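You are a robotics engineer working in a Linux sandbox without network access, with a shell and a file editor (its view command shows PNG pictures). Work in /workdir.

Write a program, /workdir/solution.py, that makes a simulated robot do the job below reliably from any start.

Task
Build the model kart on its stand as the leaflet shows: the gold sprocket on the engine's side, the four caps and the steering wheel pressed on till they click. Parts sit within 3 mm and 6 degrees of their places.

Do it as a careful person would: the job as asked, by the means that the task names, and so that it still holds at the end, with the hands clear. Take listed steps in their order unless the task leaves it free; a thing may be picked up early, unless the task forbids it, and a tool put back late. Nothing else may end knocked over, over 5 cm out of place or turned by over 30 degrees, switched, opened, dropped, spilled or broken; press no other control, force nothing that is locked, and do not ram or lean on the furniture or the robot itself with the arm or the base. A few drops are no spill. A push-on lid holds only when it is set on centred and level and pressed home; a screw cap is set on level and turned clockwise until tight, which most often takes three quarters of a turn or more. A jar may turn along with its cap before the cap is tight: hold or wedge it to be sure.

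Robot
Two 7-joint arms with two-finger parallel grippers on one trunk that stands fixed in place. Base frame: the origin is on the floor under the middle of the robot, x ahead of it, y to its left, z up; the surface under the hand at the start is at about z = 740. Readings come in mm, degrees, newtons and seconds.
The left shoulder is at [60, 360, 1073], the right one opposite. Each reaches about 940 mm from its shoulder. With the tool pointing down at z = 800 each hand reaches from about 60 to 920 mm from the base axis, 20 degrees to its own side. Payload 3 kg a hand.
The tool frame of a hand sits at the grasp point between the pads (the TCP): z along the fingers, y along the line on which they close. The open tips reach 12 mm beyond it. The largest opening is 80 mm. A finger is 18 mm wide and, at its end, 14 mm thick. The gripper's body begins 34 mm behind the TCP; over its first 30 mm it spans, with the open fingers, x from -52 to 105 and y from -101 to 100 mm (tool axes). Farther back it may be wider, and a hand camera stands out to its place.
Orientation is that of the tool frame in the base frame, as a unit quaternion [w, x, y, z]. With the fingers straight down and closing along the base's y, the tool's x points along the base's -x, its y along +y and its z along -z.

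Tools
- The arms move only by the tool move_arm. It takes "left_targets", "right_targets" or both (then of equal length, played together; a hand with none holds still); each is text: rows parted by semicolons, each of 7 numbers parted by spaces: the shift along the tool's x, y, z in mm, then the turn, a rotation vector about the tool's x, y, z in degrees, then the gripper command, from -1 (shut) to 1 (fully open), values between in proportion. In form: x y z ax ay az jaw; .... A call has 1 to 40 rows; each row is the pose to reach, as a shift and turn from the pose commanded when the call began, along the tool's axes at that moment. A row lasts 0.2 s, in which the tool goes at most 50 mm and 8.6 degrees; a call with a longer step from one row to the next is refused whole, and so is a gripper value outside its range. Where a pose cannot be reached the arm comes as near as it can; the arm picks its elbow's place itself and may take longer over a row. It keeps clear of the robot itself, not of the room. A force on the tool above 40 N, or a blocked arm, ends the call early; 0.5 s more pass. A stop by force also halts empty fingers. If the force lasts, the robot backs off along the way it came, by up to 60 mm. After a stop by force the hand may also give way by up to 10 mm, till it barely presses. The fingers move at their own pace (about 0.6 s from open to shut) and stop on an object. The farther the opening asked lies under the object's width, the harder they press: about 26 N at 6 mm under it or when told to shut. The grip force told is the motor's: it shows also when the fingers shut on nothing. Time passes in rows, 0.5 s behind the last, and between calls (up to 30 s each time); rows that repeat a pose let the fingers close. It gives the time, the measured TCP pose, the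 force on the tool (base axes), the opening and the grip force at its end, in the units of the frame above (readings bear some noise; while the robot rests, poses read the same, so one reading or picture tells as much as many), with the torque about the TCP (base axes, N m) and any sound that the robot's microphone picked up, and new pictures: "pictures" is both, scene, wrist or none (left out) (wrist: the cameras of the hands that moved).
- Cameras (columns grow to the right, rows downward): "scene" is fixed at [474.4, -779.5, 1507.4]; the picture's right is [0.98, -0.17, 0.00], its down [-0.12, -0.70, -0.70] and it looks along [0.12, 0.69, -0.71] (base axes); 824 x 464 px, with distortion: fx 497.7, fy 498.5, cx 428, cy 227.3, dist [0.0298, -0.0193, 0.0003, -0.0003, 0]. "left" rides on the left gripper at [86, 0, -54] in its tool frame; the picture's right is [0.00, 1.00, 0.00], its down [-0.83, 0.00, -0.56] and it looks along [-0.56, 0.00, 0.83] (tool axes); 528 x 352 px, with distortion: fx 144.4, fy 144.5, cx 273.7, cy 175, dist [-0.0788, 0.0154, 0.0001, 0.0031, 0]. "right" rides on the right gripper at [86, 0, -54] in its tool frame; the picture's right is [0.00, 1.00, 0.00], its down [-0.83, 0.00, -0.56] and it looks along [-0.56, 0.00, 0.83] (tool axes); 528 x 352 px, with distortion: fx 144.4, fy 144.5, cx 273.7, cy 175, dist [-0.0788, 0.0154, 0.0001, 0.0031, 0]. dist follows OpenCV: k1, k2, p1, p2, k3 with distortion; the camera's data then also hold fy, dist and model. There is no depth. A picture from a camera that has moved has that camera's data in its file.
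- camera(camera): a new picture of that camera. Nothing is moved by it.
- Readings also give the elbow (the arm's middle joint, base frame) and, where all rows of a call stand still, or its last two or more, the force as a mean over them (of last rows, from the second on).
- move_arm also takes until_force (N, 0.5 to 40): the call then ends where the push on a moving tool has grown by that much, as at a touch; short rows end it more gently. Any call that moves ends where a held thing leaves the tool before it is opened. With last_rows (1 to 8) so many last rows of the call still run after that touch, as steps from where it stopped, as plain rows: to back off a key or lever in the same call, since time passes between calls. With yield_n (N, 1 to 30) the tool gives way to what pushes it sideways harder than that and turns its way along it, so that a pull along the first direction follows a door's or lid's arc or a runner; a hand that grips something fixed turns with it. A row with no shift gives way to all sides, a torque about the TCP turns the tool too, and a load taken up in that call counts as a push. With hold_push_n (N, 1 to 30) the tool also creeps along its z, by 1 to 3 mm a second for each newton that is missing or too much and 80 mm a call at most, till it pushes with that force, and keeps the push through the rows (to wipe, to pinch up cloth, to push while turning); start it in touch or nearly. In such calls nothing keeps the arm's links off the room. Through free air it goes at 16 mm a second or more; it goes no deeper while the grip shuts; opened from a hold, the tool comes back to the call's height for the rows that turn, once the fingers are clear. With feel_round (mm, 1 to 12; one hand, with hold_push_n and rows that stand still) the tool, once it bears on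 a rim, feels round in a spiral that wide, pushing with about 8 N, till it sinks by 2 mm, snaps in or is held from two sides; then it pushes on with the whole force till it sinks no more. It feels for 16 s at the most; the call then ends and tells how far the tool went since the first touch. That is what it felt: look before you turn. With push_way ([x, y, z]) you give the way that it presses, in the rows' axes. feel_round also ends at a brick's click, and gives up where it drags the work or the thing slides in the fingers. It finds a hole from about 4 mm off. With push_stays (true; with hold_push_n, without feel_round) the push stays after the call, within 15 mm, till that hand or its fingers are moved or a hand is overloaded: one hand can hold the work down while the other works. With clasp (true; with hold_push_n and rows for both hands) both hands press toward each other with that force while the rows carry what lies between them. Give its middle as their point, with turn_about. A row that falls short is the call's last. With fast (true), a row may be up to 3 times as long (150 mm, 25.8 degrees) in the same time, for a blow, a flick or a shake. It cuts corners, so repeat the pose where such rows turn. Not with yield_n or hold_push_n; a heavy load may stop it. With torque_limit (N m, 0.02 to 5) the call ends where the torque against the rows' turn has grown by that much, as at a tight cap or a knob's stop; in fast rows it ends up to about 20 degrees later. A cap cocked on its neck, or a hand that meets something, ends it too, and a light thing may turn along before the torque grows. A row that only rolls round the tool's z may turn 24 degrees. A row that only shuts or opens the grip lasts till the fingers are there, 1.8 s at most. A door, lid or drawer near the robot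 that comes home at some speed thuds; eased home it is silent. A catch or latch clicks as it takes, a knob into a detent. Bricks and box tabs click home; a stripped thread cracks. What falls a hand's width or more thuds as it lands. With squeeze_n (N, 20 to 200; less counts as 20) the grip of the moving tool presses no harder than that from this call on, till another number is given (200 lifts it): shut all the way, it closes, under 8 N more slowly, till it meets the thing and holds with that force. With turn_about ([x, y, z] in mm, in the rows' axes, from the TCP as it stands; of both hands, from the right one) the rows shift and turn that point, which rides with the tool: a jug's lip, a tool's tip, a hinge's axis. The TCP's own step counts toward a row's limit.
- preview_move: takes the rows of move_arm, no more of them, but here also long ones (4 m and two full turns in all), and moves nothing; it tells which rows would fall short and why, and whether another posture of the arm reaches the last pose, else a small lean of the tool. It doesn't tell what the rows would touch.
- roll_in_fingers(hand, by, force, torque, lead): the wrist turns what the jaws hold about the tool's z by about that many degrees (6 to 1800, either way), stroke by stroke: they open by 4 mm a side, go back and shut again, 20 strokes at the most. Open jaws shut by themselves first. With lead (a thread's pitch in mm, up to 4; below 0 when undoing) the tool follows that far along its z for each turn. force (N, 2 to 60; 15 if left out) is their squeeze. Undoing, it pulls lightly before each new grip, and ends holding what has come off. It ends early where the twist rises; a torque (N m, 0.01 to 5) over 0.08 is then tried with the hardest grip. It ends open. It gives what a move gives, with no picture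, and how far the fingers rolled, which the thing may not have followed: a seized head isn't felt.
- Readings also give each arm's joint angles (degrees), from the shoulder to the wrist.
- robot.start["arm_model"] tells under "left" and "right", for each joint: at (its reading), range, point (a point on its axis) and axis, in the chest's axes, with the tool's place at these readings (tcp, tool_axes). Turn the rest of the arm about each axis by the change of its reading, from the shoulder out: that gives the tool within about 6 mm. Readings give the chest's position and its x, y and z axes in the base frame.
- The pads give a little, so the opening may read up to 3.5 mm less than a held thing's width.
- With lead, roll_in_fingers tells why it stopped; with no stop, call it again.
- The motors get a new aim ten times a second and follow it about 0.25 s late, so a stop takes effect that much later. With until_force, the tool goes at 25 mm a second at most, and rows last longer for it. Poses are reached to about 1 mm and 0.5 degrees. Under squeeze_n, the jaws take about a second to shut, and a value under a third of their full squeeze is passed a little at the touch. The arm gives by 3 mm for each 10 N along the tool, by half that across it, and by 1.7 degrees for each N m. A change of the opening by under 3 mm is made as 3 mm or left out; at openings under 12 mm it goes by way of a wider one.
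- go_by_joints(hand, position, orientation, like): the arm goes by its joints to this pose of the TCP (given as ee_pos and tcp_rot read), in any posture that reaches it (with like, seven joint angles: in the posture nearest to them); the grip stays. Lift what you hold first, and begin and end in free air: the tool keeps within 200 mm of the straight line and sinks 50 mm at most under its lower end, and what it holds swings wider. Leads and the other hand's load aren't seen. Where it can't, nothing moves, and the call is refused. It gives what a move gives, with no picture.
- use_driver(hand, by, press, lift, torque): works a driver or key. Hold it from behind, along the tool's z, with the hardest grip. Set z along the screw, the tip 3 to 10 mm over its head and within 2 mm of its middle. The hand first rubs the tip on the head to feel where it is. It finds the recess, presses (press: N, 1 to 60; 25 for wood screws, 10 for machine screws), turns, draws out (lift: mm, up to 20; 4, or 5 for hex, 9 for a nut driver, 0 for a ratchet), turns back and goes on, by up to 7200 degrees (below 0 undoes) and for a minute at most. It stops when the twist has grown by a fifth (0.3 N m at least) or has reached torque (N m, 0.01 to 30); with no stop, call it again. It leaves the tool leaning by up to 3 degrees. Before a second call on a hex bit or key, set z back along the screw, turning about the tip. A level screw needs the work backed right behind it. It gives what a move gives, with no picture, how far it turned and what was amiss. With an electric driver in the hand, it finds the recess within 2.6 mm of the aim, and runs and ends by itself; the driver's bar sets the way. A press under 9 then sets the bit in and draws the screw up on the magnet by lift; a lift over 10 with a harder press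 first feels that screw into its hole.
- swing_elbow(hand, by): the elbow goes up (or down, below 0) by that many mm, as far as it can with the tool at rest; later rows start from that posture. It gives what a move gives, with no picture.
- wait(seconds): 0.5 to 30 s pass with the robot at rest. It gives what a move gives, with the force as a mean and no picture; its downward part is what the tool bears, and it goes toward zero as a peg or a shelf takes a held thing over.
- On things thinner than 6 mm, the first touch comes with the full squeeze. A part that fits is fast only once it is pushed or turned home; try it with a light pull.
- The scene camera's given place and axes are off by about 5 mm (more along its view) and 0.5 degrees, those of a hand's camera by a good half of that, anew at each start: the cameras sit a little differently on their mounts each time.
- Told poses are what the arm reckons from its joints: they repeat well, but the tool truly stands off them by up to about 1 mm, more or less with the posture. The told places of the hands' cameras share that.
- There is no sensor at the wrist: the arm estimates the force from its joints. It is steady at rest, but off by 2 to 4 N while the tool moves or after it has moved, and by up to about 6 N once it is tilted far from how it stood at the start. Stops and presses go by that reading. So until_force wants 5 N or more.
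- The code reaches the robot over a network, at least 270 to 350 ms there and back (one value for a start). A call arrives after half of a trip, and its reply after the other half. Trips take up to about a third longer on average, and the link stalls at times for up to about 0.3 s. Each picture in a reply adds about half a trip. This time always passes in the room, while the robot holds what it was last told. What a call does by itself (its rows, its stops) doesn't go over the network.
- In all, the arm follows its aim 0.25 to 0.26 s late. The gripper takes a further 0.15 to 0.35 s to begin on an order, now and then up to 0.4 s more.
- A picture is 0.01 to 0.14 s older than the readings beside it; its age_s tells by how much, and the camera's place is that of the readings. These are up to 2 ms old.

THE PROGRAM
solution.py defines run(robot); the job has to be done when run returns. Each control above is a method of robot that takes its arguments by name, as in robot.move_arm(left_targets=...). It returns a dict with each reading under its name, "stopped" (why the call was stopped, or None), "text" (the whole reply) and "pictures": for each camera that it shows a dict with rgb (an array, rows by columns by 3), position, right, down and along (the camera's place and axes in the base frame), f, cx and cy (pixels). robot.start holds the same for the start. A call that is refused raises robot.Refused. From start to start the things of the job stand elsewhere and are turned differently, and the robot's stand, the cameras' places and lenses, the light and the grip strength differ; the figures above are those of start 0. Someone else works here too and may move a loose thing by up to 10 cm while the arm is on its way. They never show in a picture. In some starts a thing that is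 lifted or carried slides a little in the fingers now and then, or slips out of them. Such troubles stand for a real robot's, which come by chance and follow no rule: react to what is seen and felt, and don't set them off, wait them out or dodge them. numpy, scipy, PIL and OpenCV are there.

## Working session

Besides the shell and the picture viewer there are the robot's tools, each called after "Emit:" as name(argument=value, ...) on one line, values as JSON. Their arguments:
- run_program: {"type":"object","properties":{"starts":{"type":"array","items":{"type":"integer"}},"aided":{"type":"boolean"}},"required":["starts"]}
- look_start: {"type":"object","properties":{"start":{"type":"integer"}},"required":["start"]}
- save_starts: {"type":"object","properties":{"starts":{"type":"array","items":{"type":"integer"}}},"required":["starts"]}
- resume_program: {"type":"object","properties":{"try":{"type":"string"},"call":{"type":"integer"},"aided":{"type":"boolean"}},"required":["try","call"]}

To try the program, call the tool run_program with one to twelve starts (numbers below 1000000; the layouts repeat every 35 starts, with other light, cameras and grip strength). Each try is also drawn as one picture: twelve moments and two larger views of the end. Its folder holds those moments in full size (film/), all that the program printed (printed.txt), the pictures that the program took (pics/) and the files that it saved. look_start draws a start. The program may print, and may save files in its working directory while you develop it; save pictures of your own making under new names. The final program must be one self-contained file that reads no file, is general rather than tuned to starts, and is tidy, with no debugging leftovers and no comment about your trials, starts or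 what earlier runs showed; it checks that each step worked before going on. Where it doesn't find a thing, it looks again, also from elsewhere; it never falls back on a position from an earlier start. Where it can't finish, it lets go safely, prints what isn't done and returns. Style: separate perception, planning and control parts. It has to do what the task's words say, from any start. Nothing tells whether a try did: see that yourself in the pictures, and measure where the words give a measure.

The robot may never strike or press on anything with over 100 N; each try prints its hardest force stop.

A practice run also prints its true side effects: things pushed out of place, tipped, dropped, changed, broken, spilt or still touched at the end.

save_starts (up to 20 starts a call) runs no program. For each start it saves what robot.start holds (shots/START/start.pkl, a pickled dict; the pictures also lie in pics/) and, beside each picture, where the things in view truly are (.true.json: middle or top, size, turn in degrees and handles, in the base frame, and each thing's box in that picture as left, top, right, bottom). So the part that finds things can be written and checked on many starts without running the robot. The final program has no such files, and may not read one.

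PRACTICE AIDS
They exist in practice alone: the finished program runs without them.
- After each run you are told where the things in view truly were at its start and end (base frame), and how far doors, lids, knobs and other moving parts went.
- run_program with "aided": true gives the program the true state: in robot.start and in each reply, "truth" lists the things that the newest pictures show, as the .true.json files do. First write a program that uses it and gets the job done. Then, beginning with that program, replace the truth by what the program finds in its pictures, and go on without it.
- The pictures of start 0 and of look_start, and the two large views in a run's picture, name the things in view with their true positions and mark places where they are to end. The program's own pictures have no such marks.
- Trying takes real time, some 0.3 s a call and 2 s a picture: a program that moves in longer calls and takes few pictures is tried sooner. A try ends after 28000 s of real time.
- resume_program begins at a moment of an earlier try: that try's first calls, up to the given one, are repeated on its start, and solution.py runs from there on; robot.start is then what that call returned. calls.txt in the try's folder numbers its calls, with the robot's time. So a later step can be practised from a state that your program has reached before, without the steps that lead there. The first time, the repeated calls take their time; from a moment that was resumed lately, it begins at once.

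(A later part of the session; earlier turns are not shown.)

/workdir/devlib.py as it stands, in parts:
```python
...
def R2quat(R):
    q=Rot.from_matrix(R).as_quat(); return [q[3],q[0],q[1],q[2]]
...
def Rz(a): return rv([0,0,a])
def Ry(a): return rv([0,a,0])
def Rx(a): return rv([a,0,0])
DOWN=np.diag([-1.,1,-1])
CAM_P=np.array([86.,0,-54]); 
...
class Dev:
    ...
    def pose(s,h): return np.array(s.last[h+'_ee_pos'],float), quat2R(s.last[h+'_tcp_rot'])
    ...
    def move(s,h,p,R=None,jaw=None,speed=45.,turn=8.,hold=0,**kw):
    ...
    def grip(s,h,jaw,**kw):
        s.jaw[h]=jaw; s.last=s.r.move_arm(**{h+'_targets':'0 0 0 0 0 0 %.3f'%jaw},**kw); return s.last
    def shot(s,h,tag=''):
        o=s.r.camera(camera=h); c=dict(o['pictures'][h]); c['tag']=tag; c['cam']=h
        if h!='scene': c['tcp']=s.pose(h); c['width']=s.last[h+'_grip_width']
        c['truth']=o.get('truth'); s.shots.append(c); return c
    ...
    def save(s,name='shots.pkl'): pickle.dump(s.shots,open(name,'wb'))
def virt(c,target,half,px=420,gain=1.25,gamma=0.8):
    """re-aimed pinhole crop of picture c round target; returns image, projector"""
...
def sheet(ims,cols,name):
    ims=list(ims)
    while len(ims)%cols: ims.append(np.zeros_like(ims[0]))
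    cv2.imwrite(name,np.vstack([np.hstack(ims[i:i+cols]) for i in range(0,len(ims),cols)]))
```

```bash
cd /workdir; head -c 3500 runs/007_start23/printed.txt | cut -c1-210; ls -l --time-style=full-iso runs/007_start23 runs/007_start25; ls -l --time-style=full-iso runs/007_start23/pics | sed -n '2p;8p;$p'; ls -l --time-style=full-iso runs/007_start25/pics | sed -n '2p;8p;$p'
```

```text
[18.3, 17.3, 3.7, 130.2, 107.7, 77.5, 30.2]
move left [661 377 775] err 30.5 2.4 stopped in row 5 (left hand): the force on the tool passed its limit at 56 N (the readings are from after the stop); the commanded pose is now the measured one [-3.6, 33.8, 
seat 0.0 27.9 [2.2, 2.4, -0.6]
move left [661 377 900] err 4.1 0.4 None [43.1, 31.8, -47.4, 114.7, 31.9, 47.1, -112.9]
move left [606 385 786] err 39.8 1.1 stopped in row 4 (left hand): the force on the tool passed its limit at 54 N (the readings are from after the stop); the commanded pose is now the measured one [45.6, 35.2, 
engine 0.0 27.8 [-1.2, 1.2, 0.8]
move left [606 385 806] err 14.0 0.3 stopped in row 3 (left hand): the force on the tool passed its limit at 44 N (the readings are from after the stop); the commanded pose is now the measured one [41.2, 33.9, 
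move left [606.  385.  786.5] err 33.2 0.4 stopped in row 4 (left hand): the force on the tool passed its limit at 58 N (the readings are from after the stop); the commanded pose is now the measured one [40.5, 
move left [606 385 900] err 2.7 0.1 None [48.7, 23.3, -51.5, 126.8, 27.9, 41.6, -87.8]
move left [431 441 772] err 7.7 0.4 stopped in row 4 (left hand): the force on the tool passed its limit at 40 N (the readings are from after the stop); the commanded pose is now the measured one [36.6, 21.5, -
silencer 0.0 24.3 [0.4, 1.8, 0.6]
move left [431 441 900] err 2.0 0.4 None [121.3, 13.7, -129.7, 158.9, 20.6, 31.3, -87.3]
move left [431.  441.  772.5] err 1.7 0.3 stopped in row 2 (left hand): the force on the tool passed its limit at 40 N (the readings are from after the stop); the commanded pose is now the measured one [127.4, 
move left [431 441 900] err 2.8 0.2 None [112.6, 16.8, -119.8, 158.7, 27.5, 32.8, -91.9]
move left [692 446 768] err 31.0 0.2 stopped in row 4 (left hand): the force on the tool passed its limit at 53 N (the readings are from after the stop); the commanded pose is now the measured one [134.0, -49.9
bumper 0.0 27.8 [1.5, 2.2, -0.1]
move left [692 446 788] err 7.5 0.2 None [-3.2, 39.1, -4.7, 105.6, 5.3, 35.4, -7.2]
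move left [692.  446.  768.5] err 26.9 0.4 stopped in row 3 (left hand): the force on the tool passed its limit at 46 N (the readings are from after the stop); the commanded pose is now the measured one [-3.2, 
move left [692 446 900] err 3.4 0.3 None [-2.6, 27.5, -5.6, 107.2, 3.9, 45.7, -6.4]
move left [593 285 776] err 27.2 0.4 stopped in row 4 (left hand): the force on the tool passed its limit at 40 N (the readings are from after the stop); the commanded pose is now the measured one [8.6, 26.1, -
axle 0.0 28.3 [1.5, 3.6, 0.2]
move left [593 285 796] err 2.2 0.3 None [4.1, 26.5, 3.6, 128.6, -3.7, 25.1, 10.7]
move left [593.  285.  776.5] err 12.0 0.3 stopped in row 3 (left hand): the force on the tool passed its limit at 40 N (the readings are from after the stop); the commanded pose is now the measured one [3.9, 2
move left [593 285 900] err 7.2 0.3 None [3.6, 13.4, 5.1, 129.6, -1.8, 37.2, 9.9]
pod 26.4 36.0 [0.9, 1.8, 2.0]
move left [363.  263.  754.5] err 7.6 0.6 stopped in row 4 (left hand): the force on the tool passed its limit at 40 N (the readings 
runs/007_start23:
total 65588
-rw-r--r-- 1 agent agent     7497 1970-01-01 00:00:00.000000000 +0000 calls.txt
drwxr-xr-x 2 agent agent     4096 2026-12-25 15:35:40.239366767 +0000 film
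-rw-r--r-- 1 agent agent  1514173 1970-01-01 00:00:00.000000000 +0000 film.png
drwxr-xr-x 2 agent agent    12288 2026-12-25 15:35:07.494698876 +0000 pics
-rw-r--r-- 1 agent agent     5423 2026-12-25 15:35:19.903366024 +0000 printed.txt
-rw-r--r-- 1 agent agent 65606630 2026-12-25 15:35:19.947366025 +0000 shots.pkl
-rw-r--r-- 1 agent agent     2464 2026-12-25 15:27:19.752875306 +0000 solution.py

runs/007_start25:
total 11348
-rw-r--r-- 1 agent agent     1256 1970-01-01 00:00:00.000000000 +0000 calls.txt
drwxr-xr-x 2 agent agent     4096 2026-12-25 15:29:04.599352307 +0000 film
-rw-r--r-- 1 agent agent  1499931 1970-01-01 00:00:00.000000000 +0000 film.png
drwxr-xr-x 2 agent agent     4096 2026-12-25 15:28:40.191559951 +0000 pics
-rw-r--r-- 1 agent agent     1417 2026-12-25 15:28:54.079351922 +0000 printed.txt
-rw-r--r-- 1 agent agent 10093137 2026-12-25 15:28:54.083351922 +0000 shots.pkl
-rw-r--r-- 1 agent agent     2464 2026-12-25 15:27:19.844023250 +0000 solution.py
-rw-r--r-- 1 agent agent    273 1970-01-01 00:00:00.000000000 +0000 000_left.json
-rw-r--r-- 1 agent agent    270 1970-01-01 00:00:00.000000000 +0000 007_left.json
-rw-r--r-- 1 agent agent 227850 1970-01-01 00:00:00.000000000 +0000 414_left.png
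-rw-r--r-- 1 agent agent    271 1970-01-01 00:00:00.000000000 +0000 000_left.json
-rw-r--r-- 1 agent agent    275 1970-01-01 00:00:00.000000000 +0000 007_left.json
-rw-r--r-- 1 agent agent 235379 1970-01-01 00:00:00.000000000 +0000 075_left.png
```

```bash
cd /workdir; python3 -c "
from devlib import *
S=pickle.load(open('runs/007_start23/shots.pkl','rb'))+pickle.load(open('runs/007_start25/shots.pkl','rb'))
def row(n,half,dz):
    L=[c for c in S if c['tag']==n]; out=[]
    for i in (0,1,2,3,4,6):
        c=L[i]; p,R=c['holder']; out.append(virt(c,p+R[:,2]*dz,half,300,1.4,0.7)[0])
    return out
sheet(row('wheel',30,4)+row('tank',25,6)+row('column',34,14)+row('panel',34,7)+row('kcap',16,7),6,'v/p1.png')
sheet(row('engine',32,14)+row('radiator',32,18)+row('pod',58,8)+row('cap',20,8)+row('nose',70,6),6,'v/p2.png')
sheet(row('seat',45,0)+row('silencer',42,6)+row('bumper',95,6)+row('axle',95,6)+row('steer',30,6),6,'v/p3.png')
"

```

```text
(no output)
```

View /workdir/v/p1.png

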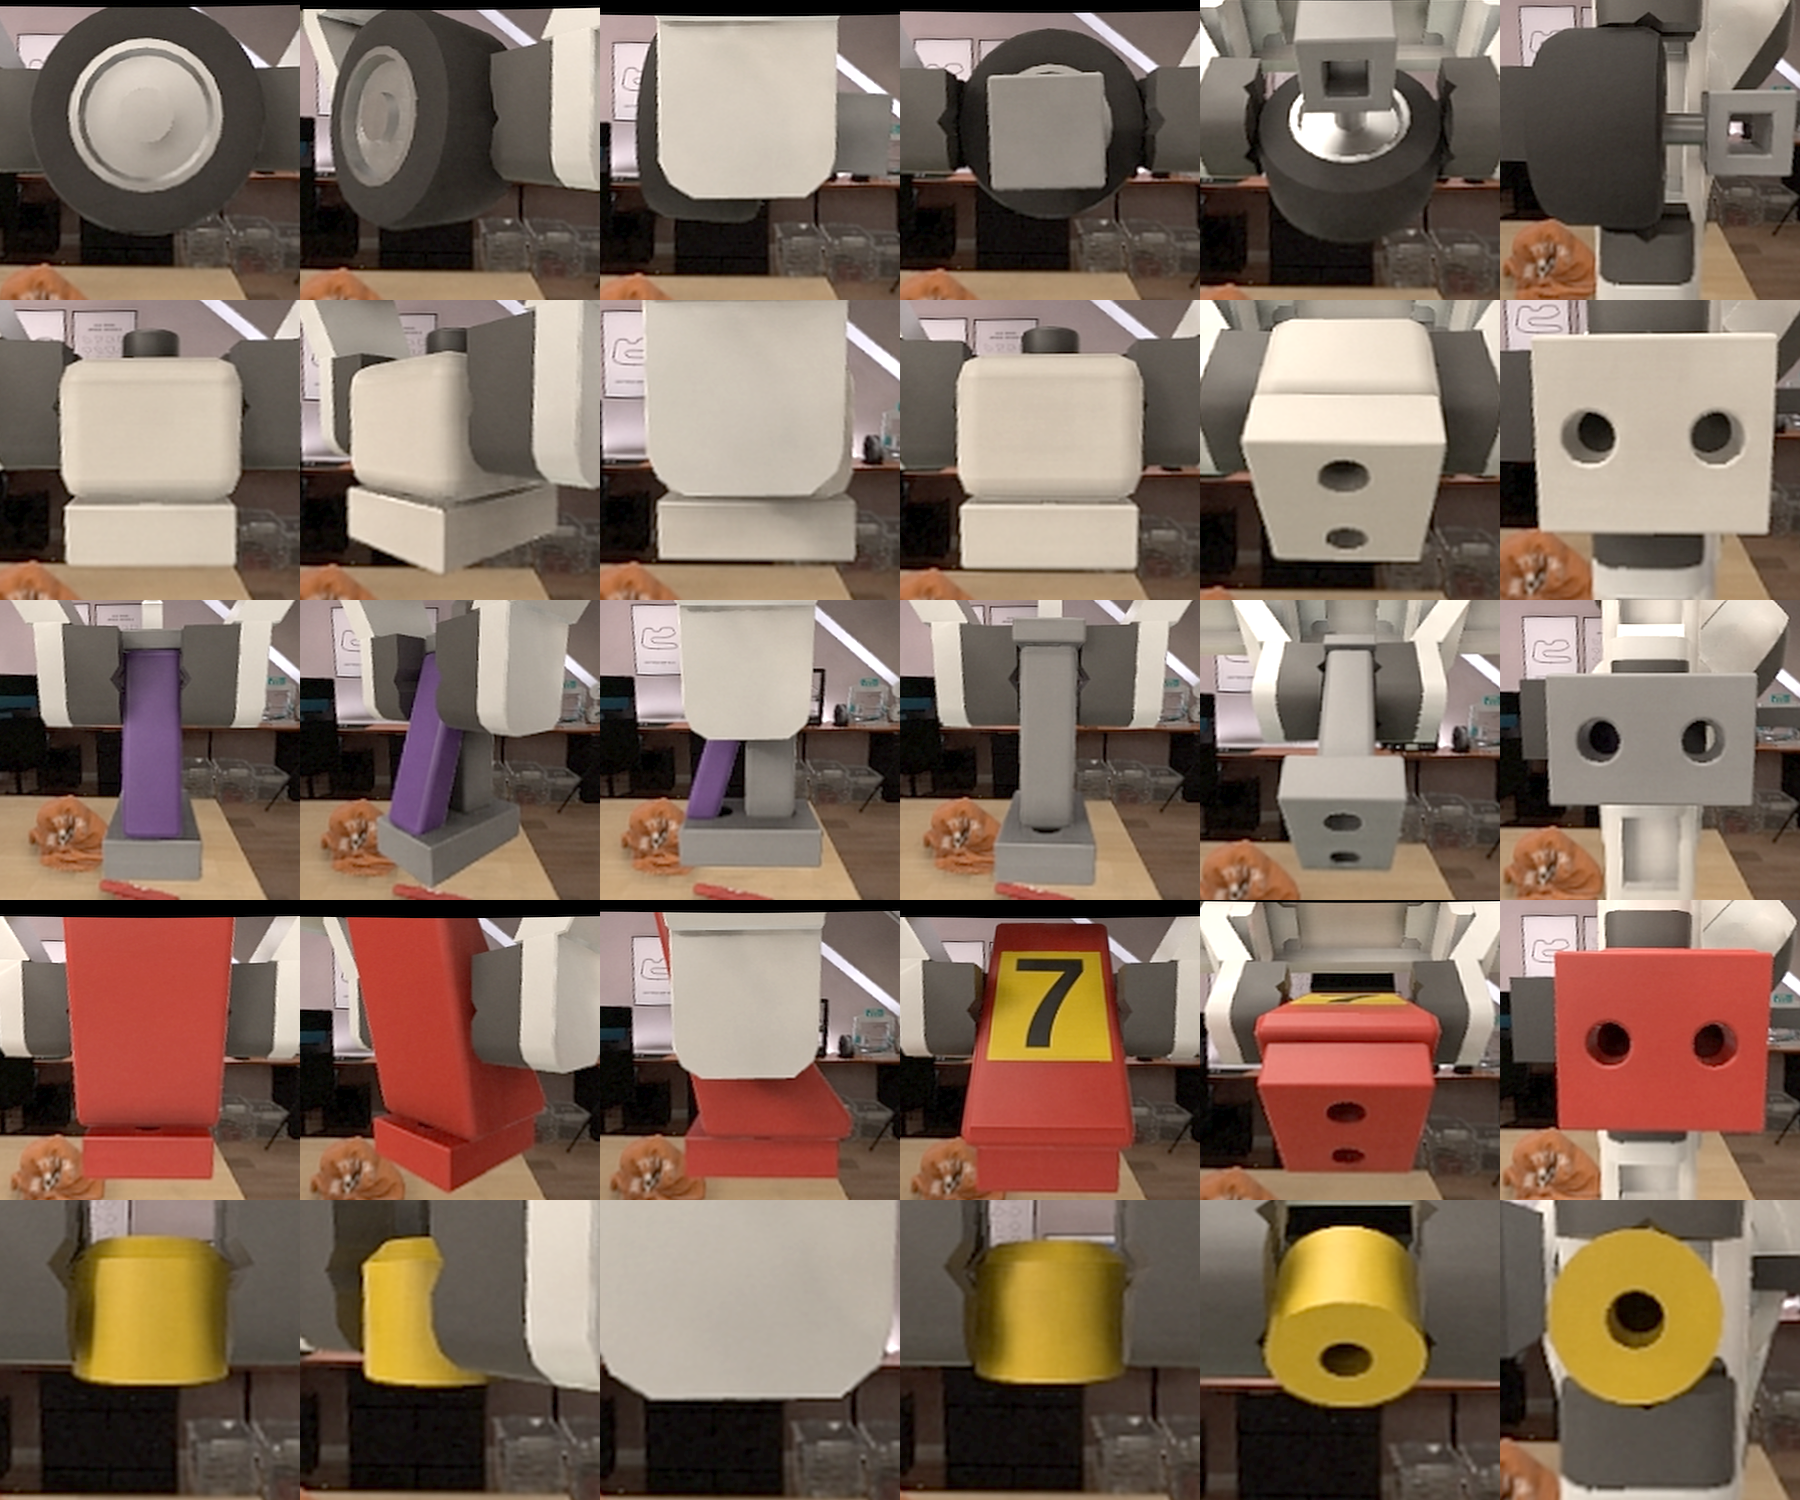

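```bash
cd /workdir; python3 -c "
from devlib import *
S=pickle.load(open('runs/007_start23/shots.pkl','rb'))
ims=[]
for n in ('seat_pre','seat_held','engine_pre','silencer_pre','axle_pre','bumper_pre'):
    c=[c for c in S if c['tag']==n][0]; ims.append(c['rgb'][:,:,::-1]); print(n,[(t['name'][-6:],t['centre']) for t in c['truth'] if t['name'] in ('kart seat','kart silencer')])
sheet(ims,3,'v/a.png')
S+=pickle.load(open('runs/007_start25/shots.pkl','rb'))
def row(n,half,dz):
    L=[c for c in S if c['tag']==n]; out=[]
    for i in (0,1,2,3,4,6):
        c=L[i]; p,R=c['holder']; out.append(virt(c,p+R[:,2]*dz,half,300,1.4,0.7)[0])
    return out
sheet(row('radiator',32,18)+row('pod',58,8)+row('cap',20,8)+row('nose',70,6),6,'v/p2.png')
"

```

```text
seat_pre [('t seat', [661.0, 377.0, 779.0]), ('lencer', [431.0, 441.0, 766.0])]
seat_held [('t seat', [661.0, 377.0, 779.0]), ('lencer', [431.0, 441.0, 766.0])]
engine_pre [('t seat', [604.0, 388.0, 830.0]), ('lencer', [431.0, 441.0, 766.0])]
silencer_pre [('t seat', [426.0, 447.0, 817.0]), ('lencer', [446.0, 369.0, 766.0])]
axle_pre [('t seat', [583.0, 284.0, 823.0]), ('lencer', [446.0, 369.0, 766.0])]
bumper_pre [('t seat', [682.0, 445.0, 813.0]), ('lencer', [446.0, 369.0, 766.0])]
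```

View /workdir/v/a.png

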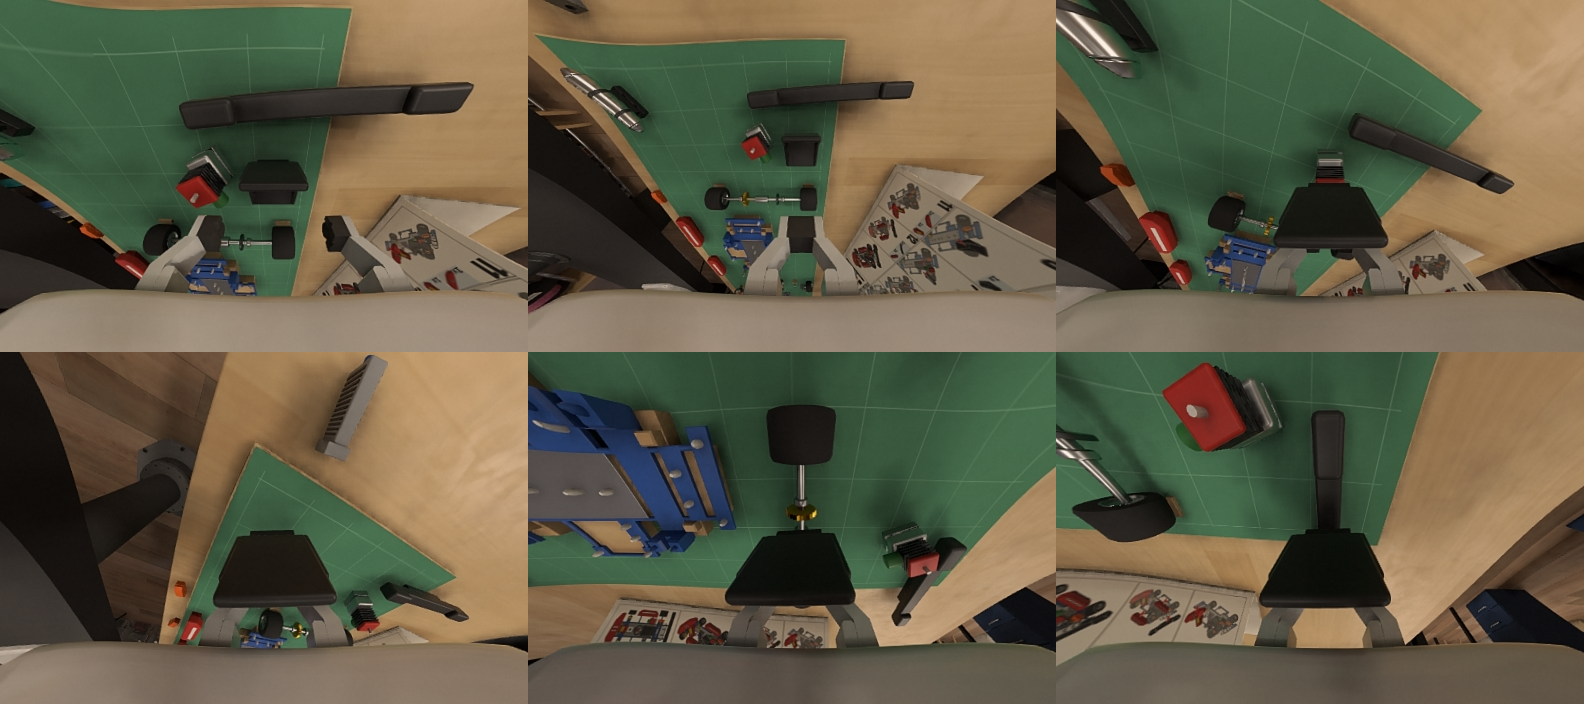

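View /workdir/v/p2.png

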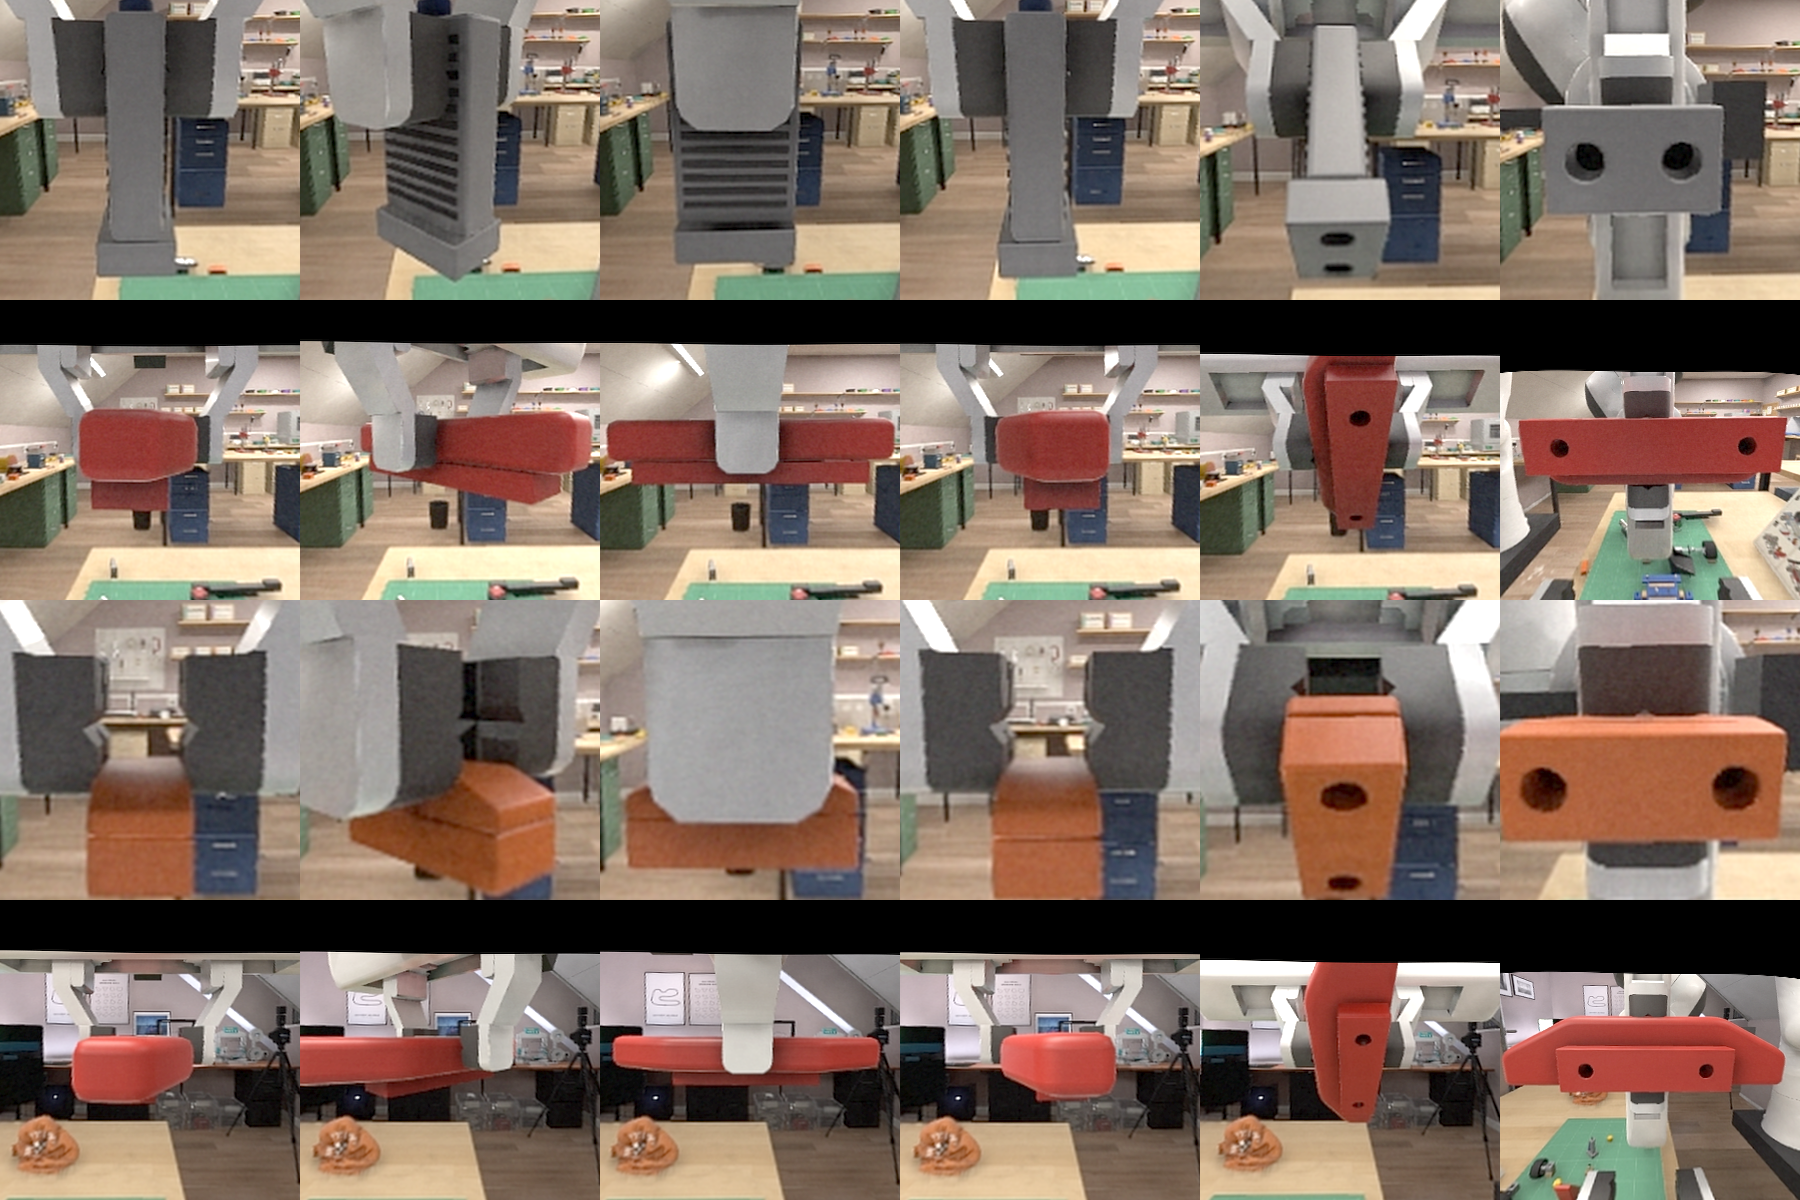

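```bash
cd /workdir
cat > solution.py <<'EOF'
import sys, os, time
sys.path.insert(0,'/workdir')
from devlib import *
def view(D,h,target,yaw,tilt,el,tag,zmin=822):
    R=Rz(yaw)@Ry(-tilt)@DOWN
    low=min((R@np.array(q))[2] for q in ([9,0,12],[-9,0,12],[108,0,-35],[70,0,-30]))
    z=zmin-low; cz=z+(R@CAM_P)[2]
    cam=np.array(target,float)-Rz(yaw)@[(cz-target[2])/np.tan(np.radians(el)),0,0]; cam[2]=cz
    p=cam-R@CAM_P
    D.move(h,p,R,hold=1); D.shot(h,tag)
def run(robot):
    D=Dev(robot); t0=time.time()
    T=robot.start['truth']; ax=T[0]['centre']
    if abs(ax[0]-593)<5:
        D.move('right',[480,-480,1080],DOWN); h='left'
        D.move(h,[500,200,900],DOWN)
        for y in (90,45,0,-45,-90,-135): view(D,h,(593,285,770),y,0,60,'t_axle',825)
        D.move(h,[500,200,900],DOWN)
        for t in ((543,145,780),(543,55,770),(543,-35,780)):
            for y in (30,0,-40,-90): view(D,h,t,y,28,30,'ch_low',815)
        D.move(h,[480,-130,860],DOWN)
        for w in (1,-1):
            D.move(h,[460,-110,780],DOWN,jaw=w,hold=3)
            o=D.move(h,[460,-110,745],DOWN,speed=3,until_force=6); print('touch',o['left_ee_pos'],o['left_wrist_force'])
            D.move(h,[460,-110,800],DOWN)
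        for k in range(6):
            p=np.array([480,-60,840])+np.random.randn(3)*[30,30,8]; R=Rz(np.random.randn()*30)@DOWN; out=[]
            for j in range(3):
                D.move(h,p,R); q,Q=D.pose(h); out.append('%s %s'%(np.round(q-p,1),np.round(np.degrees(Rot.from_matrix(Q@R.T).as_rotvec()),2)))
            D.last=robot.wait(seconds=1); q,Q=D.pose(h); print(*out,np.round(q-p,1),sep=' | ')
        t=D.last['time']; D.last=robot.go_by_joints(hand='left',position=[500,350,1000],orientation=R2quat(DOWN),like=[0,-10,0,140,0,50,0]); print(D.last['time']-t,D.last['text'])
        print(robot.preview_move(left_targets='-300 0 200 0 0 0 1; -450 0 200 0 0 0 1; -100 0 200 0 0 170 1'))
        D.save(); return
    if abs(ax[1]-285)<5:
        L=[('left',[('engine',(729,396),49,786,45,25,36),('silencer',(628,432),115,772,40,38,22),('seat',(807,133),109,779,66,40,29)])]
    else:
        L=[('right',[('steer',(521,-315),0,781,66,25,20)]),('left',[('bumper',(763,340),-35,768,40,95,18),('axle',(693,185),90,776,30,95,26)])]
    for h,parts in L:
        o='right' if h=='left' else 'left'; sg=1 if h=='left' else -1
        for k,s in ((h,sg),(o,-sg)): D.last=robot.go_by_joints(hand=k,position=[500,350*s,1000],orientation=R2quat(DOWN),like=[0,-10,0,140,0,50,0])
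        if parts[0][0]=='steer':
            for y in (-60,-20,20,60,100,140): view(D,h,(521,-315,772),y,20,40,'t_steer',812)
            D.move(h,[500,350*sg,1000],DOWN)
        Ro=Rx(90*sg)@Rz(-90*sg)@DOWN; cam=np.array([520,-40*sg,1080.])
        D.move(o,[500,-300*sg,1050],Rz(-90*sg)@DOWN)
        D.move(o,cam-Ro@CAM_P,Ro)
        for n,c,ax,z,w,rad,below in parts:
            yaw=(ax-90+90)%180-90; R=Rz(yaw)@DOWN
            D.last=robot.go_by_joints(hand=h,position=[500,350*sg,1000],orientation=R2quat(DOWN),like=[0,-10,0,140,0,50,0])
            D.move(h,[c[0],c[1],870],R,jaw=w/40-1); D.move(h,[c[0],c[1],z+45],R,hold=1); D.shot(h,n+'_pre')
            D.move(h,[c[0],c[1],z],R,speed=15,hold=1)
            D.grip(h,-1); print(n,D.last[h+'_grip_width'],D.last[h+'_grasp_force'],D.last[h+'_wrist_force'])
            D.move(h,[c[0],c[1],870],R); D.shot(h,n+'_held')
            D.move(h,[520,200*sg,1090],Rz(-90*sg)@DOWN)
            for pitch,yw,dist in ((90,-90,rad+45),(90,-45,rad+45),(90,0,rad+45),(90,90,rad+45),(45,90,rad*.8+45+below*.7),(45,0,rad*.8+45+below*.7),(0,0,max(45,rad*.8)+below)):
                Rh=Rx(-(90-pitch)*sg)@Rz(yw*sg)@DOWN
                D.move(h,cam+[0,dist*sg,3 if pitch else -8],Rh,hold=1); cc=D.shot(o,n); cc['holder']=D.pose(h); cc['grasp']=(np.array([c[0],c[1],z]),R)
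            D.move(h,[520,200*sg,1090],DOWN)
            D.move(h,[c[0],c[1],870],R); D.move(h,[c[0],c[1],z+20],R); D.move(h,[c[0],c[1],z+.5],R,speed=10); D.grip(h,w/40-1); D.move(h,[c[0],c[1],870],R)
        D.move(h,[500,350*sg,1000],DOWN); D.move(o,[500,-300*sg,1050],Rz(-90*sg)@DOWN)
    D.save()
EOF
```

```text
(no output)
```

Emit:
run_program(starts=[22,23,25], aided=true)

```text
start 22: the program ran to its end; ended at 166 s after 93 calls; force stops 0; side effects: none; picture: runs/008_start22/film.png
truly, at the start (base frame, mm): kart rear axle middle [693.0, 285.0, 770.0], turned -90.0 degrees; kart front wheel middle [768.0, -131.0, 768.0], turned 73.0 degrees; side pod middle [506.0, 168.0, 761.0], turned -90.0 degrees; kart front wheel middle [706.0, -146.0, 768.0], turned -154.0 degrees; side pod middle [505.0, -8.0, 761.0], turned -90.0 degrees; kart seat middle [807.0, 133.0, 779.0], turned 19.0 degrees; kart engine middle [729.0, 396.0, 772.0], turned -41.0 degrees; kart radiator middle [517.0, 409.0, 775.0], turned 104.0 degrees; kart silencer middle [628.0, 432.0, 766.0], turned 115.0 degrees; steering column middle [667.0, -266.0, 776.0], turned 150.0 degrees; kart fuel tank middle [624.0, -249.0, 766.0], turned -95.0 degrees; number panel middle [621.0, -185.0, 777.0], turned 0.0 degrees; nose cone middle [659.0, -378.0, 752.0], turned -143.0 degrees; kart rear bumper middle [773.0, 532.0, 749.0], turned -84.0 degrees; axle cap middle [471.0, 343.0, 753.0], turned -20.0 degrees; kingpin cap middle [748.0, -235.0, 756.0], turned 77.0 degrees
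truly, at the end (base frame, mm): kart rear axle middle [693.0, 285.0, 770.0], turned -90.0 degrees; kart front wheel middle [768.0, -131.0, 768.0], turned 73.0 degrees; side pod middle [506.0, 168.0, 761.0], turned -90.0 degrees; kart front wheel middle [706.0, -146.0, 768.0], turned -154.0 degrees; side pod middle [505.0, -8.0, 761.0], turned -90.0 degrees; kart seat middle [807.0, 133.0, 779.0], turned 19.0 degrees; kart engine middle [728.0, 396.0, 772.0], turned -41.0 degrees; kart radiator middle [517.0, 409.0, 775.0], turned 104.0 degrees; kart silencer middle [627.0, 431.0, 766.0], turned 115.0 degrees; steering column middle [667.0, -266.0, 776.0], turned 150.0 degrees; kart fuel tank middle [624.0, -249.0, 766.0], turned -95.0 degrees; number panel middle [621.0, -185.0, 777.0], turned 0.0 degrees; nose cone middle [659.0, -378.0, 752.0], turned -143.0 degrees; kart rear bumper middle [773.0, 532.0, 749.0], turned -84.0 degrees; axle cap middle [471.0, 343.0, 753.0], turned -20.0 degrees; kingpin cap middle [748.0, -235.0, 756.0], turned 77.0 degrees
engine 22.6 31.3 [-0.3, 2.1, -0.3]
move left [729 396 870] err 2.0 0.4 None [36.5, 47.2, -47.2, 96.7, 41.1, 54.9, -67.8]
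silencer 16.7 30.9 [-0.9, 1.2, 1.5]
seat 44.5 31.1 [0.2, 2.5, -0.1]

start 23: the program ran to its end; ended at 117 s after 72 calls; force stops 0; side effects: none; picture: runs/008_start23/film.png
truly, at the start (base frame, mm): kart rear axle middle [593.0, 285.0, 770.0], turned -90.0 degrees; kart front wheel middle [678.0, -151.0, 768.0], turned -75.0 degrees; side pod middle [406.0, 168.0, 761.0], turned -90.0 degrees; kart front wheel middle [575.0, -139.0, 768.0], turned -81.0 degrees; side pod middle [405.0, -8.0, 761.0], turned -90.0 degrees; kart seat middle [661.0, 377.0, 779.0], turned -90.0 degrees; kart engine middle [606.0, 385.0, 772.0], turned -66.0 degrees; kart radiator middle [425.0, 544.0, 753.0], turned -166.0 degrees; kart silencer middle [431.0, 441.0, 766.0], turned -150.0 degrees; steering column middle [597.0, -285.0, 776.0], turned 52.0 degrees; kart fuel tank middle [539.0, -188.0, 766.0], turned 73.0 degrees; number panel middle [493.0, -242.0, 777.0], turned 177.0 degrees; nose cone middle [550.0, -367.0, 752.0], turned -107.0 degrees; kart rear bumper middle [692.0, 446.0, 764.0], turned 94.0 degrees; axle cap middle [363.0, 263.0, 747.0], turned 105.0 degrees; kingpin cap middle [686.0, -233.0, 756.0], turned -128.0 degrees
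truly, at the end (base frame, mm): kart rear axle middle [593.0, 285.0, 770.0], turned -90.0 degrees; kart front wheel middle [678.0, -151.0, 768.0], turned -75.0 degrees; side pod middle [406.0, 168.0, 761.0], turned -90.0 degrees; kart front wheel middle [575.0, -139.0, 768.0], turned -81.0 degrees; side pod middle [405.0, -8.0, 761.0], turned -90.0 degrees; kart seat middle [661.0, 377.0, 779.0], turned -90.0 degrees; kart engine middle [606.0, 385.0, 772.0], turned -66.0 degrees; kart radiator middle [425.0, 544.0, 753.0], turned -166.0 degrees; kart silencer middle [431.0, 441.0, 766.0], turned -150.0 degrees; steering column middle [597.0, -285.0, 776.0], turned 52.0 degrees; kart fuel tank middle [539.0, -188.0, 766.0], turned 73.0 degrees; number panel middle [493.0, -242.0, 777.0], turned 177.0 degrees; nose cone middle [550.0, -368.0, 752.0], turned -107.0 degrees; kart rear bumper middle [692.0, 446.0, 764.0], turned 94.0 degrees; axle cap middle [363.0, 263.0, 747.0], turned 105.0 degrees; kingpin cap middle [686.0, -233.0, 756.0], turned -128.0 degrees
 arm reaches the last pose)', 'left hand would fall short': 'row 2, 3 (row 2: the arm is stretched; short by 86.0 mm and 0.0 degrees; another posture of the arm reaches the last pose)', 'truth': [{'name': 'kart rear axle', 'centre': [593.0, 285.0, 770.0], 'size': [40.0, 188.0, 40.0], 'yaw': -90.0, 'tilt': 0, 'foot_top_z': [750.0, 790.0]}, {'name': 'kart front wheel', 'centre': [678.0, -151.0, 768.0], 'size': [36.0, 41.0, 36.0], 'yaw': -75.0, 'tilt': 0, 'foot_top_z': [750.0, 786.0]}, {'name': 'side pod', 'centre': [406.0, 168.0, 761.0], 'size': [102.0, 27.0, 23.0], 'yaw': -90.0, 'tilt': 0, 'foot_top_z': [750.0, 773.0]}, {'name': 'kart front wheel', 'centre': [575.0, -139.0, 768.0], 'size': [36.0, 41.0, 36.0],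 'yaw': -81.0, 'tilt': 2, 'foot_top_z': [750.0, 787.0]}, {'name': 'side pod', 'centre': [405.0, -8.0, 761.0], 'size': [102.0, 27.0, 23.0], 'yaw': -90.0, 'tilt': 0, 'foot_top_z': [750.0, 773.0]}, {'name': 'kart seat', 'centre': [661.0, 377.0, 779.0], 'size': [64.0, 45.0, 58.0], 'yaw': -90.0, 'tilt': 0, 'foot_top_z': [750.0, 808.0]}, {'name': 'kart engine', 'centre': [606.0, 385.0, 772.0], 'size': [44.0, 24.0, 45.0], 'yaw': -66.0, 'tilt': 0, 'foot_top_z': [750.0, 795.0]}, {'name': 'kart radiator', 'centre': [425.0, 544.0, 753.0], 'size': [16.0, 26.0, 50.0], 'yaw': -166.0, 'tilt': 90, 'foot_top_z': [740.0, 766.0]}, {'name': 'kart silencer', 'centre': [431.0, 441.0, 766.0], 'size': [18.0, 72.0, 33.0], 'yaw': -150.0, 'tilt': 0, 'foot_top_z': [750.0, 783.0]}, {'name': 'steering column', 'centre': [597.0, -285.0, 776.0], 'size': [28.0, 18.0, 53.0], 'yaw': 52.0, 'tilt': 0, 'foot_top_z': [750.0, 803.0]}, {'name': 'kart fuel tank', 'centre': [539.0, -188.0, 766.0], 'size': [26.0, 24.0, 32.0], 'yaw': 73.0, 'tilt': 0, 'foot_top_z': [750.0, 782.0]}, {'name': 'number panel', 'centre': [493.0, -242.0, 777.0], 'size': [35.0, 28.0, 54.0], 'yaw': 177.0, 'tilt': 0, 'foot_top_z': [750.0, 804.0]}, {'name': 'nose cone', 'centre': [550.0, -368.0, 752.0], 'size': [33.0, 132.0, 23.0], 'yaw': -107.0, 'tilt': 33, 'foot_top_z': [733.0, 771.0]}, {'name': 'kart rear bumper', 'centre': [692.0, 446.0, 764.0], 'size': [18.0, 184.0, 28.0], 'yaw': 94.0, 'tilt': 0, 'foot_top_z': [750.0, 778.0]}, {'name': 'axle cap', 'centre': [363.0, 263.0, 747.0], 'size': [30.0, 12.0, 13.0], 'yaw': 105.0, 'tilt': 0, 'foot_top_z': [740.0, 753.0]}, {'name': 'kingpin cap', 'centre': [686.0, -233.0, 756.0], 'size': [15.0, 15.0, 12.0], 'yaw': -128.0, 'tilt': 0, 'foot_top_z': [750.0, 762.0]}], 'pictures': {}}

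start 25: the program ran to its end; ended at 208 s after 112 calls; force stops 0; side effects: none; picture: runs/008_start25/film.png
truly, at the start (base frame, mm): kart rear axle middle [693.0, 185.0, 770.0], turned -90.0 degrees; kart front wheel middle [750.0, -235.0, 769.0], turned -90.0 degrees; side pod middle [506.0, 68.0, 761.0], turned -90.0 degrees; kart front wheel middle [784.0, -181.0, 768.0], turned -9.0 degrees; side pod middle [506.0, -108.0, 761.0], turned -90.0 degrees; kart seat middle [792.0, 36.0, 779.0], turned -112.0 degrees; kart engine middle [658.0, 264.0, 772.0], turned -133.0 degrees; kart radiator middle [567.0, 240.0, 775.0], turned -96.0 degrees; kart silencer middle [579.0, 425.0, 748.0], turned 85.0 degrees; steering column middle [663.0, -287.0, 776.0], turned -39.0 degrees; kart fuel tank middle [758.0, -119.0, 766.0], turned 126.0 degrees; number panel middle [669.0, -185.0, 777.0], turned -93.0 degrees; nose cone middle [645.0, -471.0, 751.0], turned 110.0 degrees; kart rear bumper middle [763.0, 340.0, 764.0], turned -35.0 degrees; axle cap middle [520.0, 297.0, 756.0], turned -110.0 degrees; kingpin cap middle [707.0, -210.0, 756.0], turned 177.0 degrees
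truly, at the end (base frame, mm): kart rear axle middle [692.0, 184.0, 770.0], turned -90.0 degrees; kart front wheel middle [750.0, -235.0, 769.0], turned -90.0 degrees; side pod middle [505.0, 68.0, 761.0], turned -90.0 degrees; kart front wheel middle [784.0, -181.0, 768.0], turned -9.0 degrees; side pod middle [505.0, -108.0, 761.0], turned -90.0 degrees; kart seat middle [792.0, 36.0, 779.0], turned -112.0 degrees; kart engine middle [658.0, 264.0, 772.0], turned -133.0 degrees; kart radiator middle [567.0, 240.0, 775.0], turned -96.0 degrees; kart silencer middle [579.0, 425.0, 748.0], turned 85.0 degrees; steering column middle [663.0, -287.0, 776.0], turned -39.0 degrees; kart fuel tank middle [758.0, -119.0, 766.0], turned 125.0 degrees; number panel middle [669.0, -185.0, 777.0], turned -93.0 degrees; nose cone middle [645.0, -471.0, 751.0], turned 110.0 degrees; kart rear bumper middle [761.0, 340.0, 764.0], turned -35.0 degrees; axle cap middle [520.0, 297.0, 756.0], turned -110.0 degrees; kingpin cap middle [707.0, -210.0, 756.0], turned 177.0 degrees
steer 42.4 32.3 [2.5, 2.4, -1.3]
bumper 17.3 32.1 [-0.8, -0.8, 0.6]
move left [763 340 870] err 2.3 0.6 None [-6.8, 40.8, 10.2, 89.8, -8.1, 49.9, 61.2]
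axle 12.2 31.9 [0.2, -1.1, 0.9]
```

```bash
cd /workdir; grep -v "^{" runs/008_start23/printed.txt | cut -c1-230 | grep -v "^right\|^chest"; grep "^{" runs/008_start23/printed.txt | cut -c1-700;  python3 -c "
from devlib import *
S=pickle.load(open('runs/008_start22/shots.pkl','rb'))+pickle.load(open('runs/008_start25/shots.pkl','rb'))
def row(n,half,dz):
    L=[c for c in S if c['tag']==n]; out=[]
    for i in (0,1,2,3,4,6):
        c=L[i]; p,R=c['holder']; out.append(virt(c,p+R[:,2]*dz,half,300,1.4,0.7)[0])
    return out
sheet(row('engine',32,14)+row('seat',45,0)+row('silencer',42,6)+row('steer',30,6)+row('bumper',90,6),6,'v/p3.png')
A=[c for c in S if c['tag']=='axle']
ims=[]
for c in (A[2],A[5],A[6]):
    p,R=c['holder']; ims.append(virt(c,p+R[:,2]*6,100,900,1.4,0.7)[0][300:600])
S=pickle.load(open('runs/008_start23/shots.pkl','rb')); A=[c for c in S if c['tag']=='t_axle']
ims+=[virt(A[i],(593,285,770),100,900,1.4,0.7)[0][300:600] for i in (0,4)]
sheet(ims,2,'v/p2.png')
"

```

```text
move left [ 460 -110  745] err 17.2 0.3 stopped in row 8 (left hand): the force on the tool changed by as much as was asked; the commanded pose now lies on the row's line, as far along as the tool got [16.7, 47.6, 33.3, 107.5, -41
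touch [460.6, -110.3, 762.2] [1.4, 2.0, 2.0]
move left [ 460 -110  745] err 17.0 0.3 stopped in row 9 (left hand): the force on the tool changed by as much as was asked; the commanded pose now lies on the row's line, as far along as the tool got [17.3, 47.2, 32.6, 107.6, -40
touch [459.9, -110.2, 762.0] [0.7, 2.4, 0.6]
[-0.1 -1.2 -0. ] [-0.43  0.23  0.08] | [-0.1 -0.1  0.3] [ 0.43 -0.23 -0.17] | [0.1 0.  0.2] [-0.29  0.15 -0.17] | [-0.1  0.   0.2]
[ 0.1 -0.1 -1.4] [ 0.23 -0.35  0.19] | [ 0.3 -0.3  0.3] [0.   0.34 0.07] | [ 0.4 -0.3  0.3] [ 0.11 -0.12  0.07] | [ 0.3 -0.4  0.2]
[-0.7 -0.3  0.2] [-0.21  0.3  -0.11] | [ 0.7  0.4 -0.4] [-0.04 -0.25 -0.22] | [-0.5  0.  -0.3] [-0.04 -0.25 -0.22] | [-0.4  0.  -0.3]
[0.1 0.1 0. ] [ 0.33 -0.25 -0.46] | [ 0.3  0.3 -0.1] [0.14 0.33 0.22] | [-0.4  0.   0. ] [-0.14 -0.33  0.22] | [-0.3  0.   0. ]
[-0.1 -1.2  0. ] [ 0.    0.   -0.09] | [-0.1  0.2 -0.2] [ 0.11  0.02 -0.32] | [ 0.   0.2 -0.2] [0.11 0.02 0.27] | [-0.1  0.1 -0.2]
[0.8 0.3 0.9] [0.23 0.02 0.06] | [-0.2  0.1 -0.4] [-0.46 -0.04  0.06] | [-0.  -0.1 -0.2] [-0.01  0.11  0.06] | [-0.1 -0.1 -0.3]
3.0 time: 116.5
left_ee_pos: [499.8, 350.5, 1000.4]
left_tcp_rot: [0.001, -0.001, 1.0, -0.001]
left_wrist_force: [2.1, 1.6, -1.2]
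left_wrist_torque: [-0.23, 0.31, 0.13]
left_grip_width: 0.0
left_grasp_force: 28.2
left_joint angles: [-3.2, -13.1, 4.4, 144.5, 1.4, 48.5, 0.2]
left_elbow: [69.2, 354.1, 1399.0]
{'stopped': None, 'text': 'left hand would fall short: row 2, 3 (row 2: the arm is stretched; short by 86.0 mm and 0.0 degrees; another posture of the arm reaches the last pose)', 'left hand would fall short': 'row 2, 3 (row 2: the arm is stretched; short by 86.0 mm and 0.0 degrees; another posture of the arm reaches the last pose)', 'truth': [{'name': 'kart rear axle', 'centre': [593.0, 285.0, 770.0], 'size': [40.0, 188.0, 40.0], 'yaw': -90.0, 'tilt': 0, 'foot_top_z': [750.0, 790.0]}, {'name': 'kart front wheel', 'centre': [678.0, -151.0, 768.0], 'size': [36.0, 41.0, 36.0], 'yaw': -75.0, 'tilt': 0, 'foot_top_z': [750.0, 786.0]}, {'name': 'side pod', 'centre': [406.0, 168.0, 761.0], 'size': 
```

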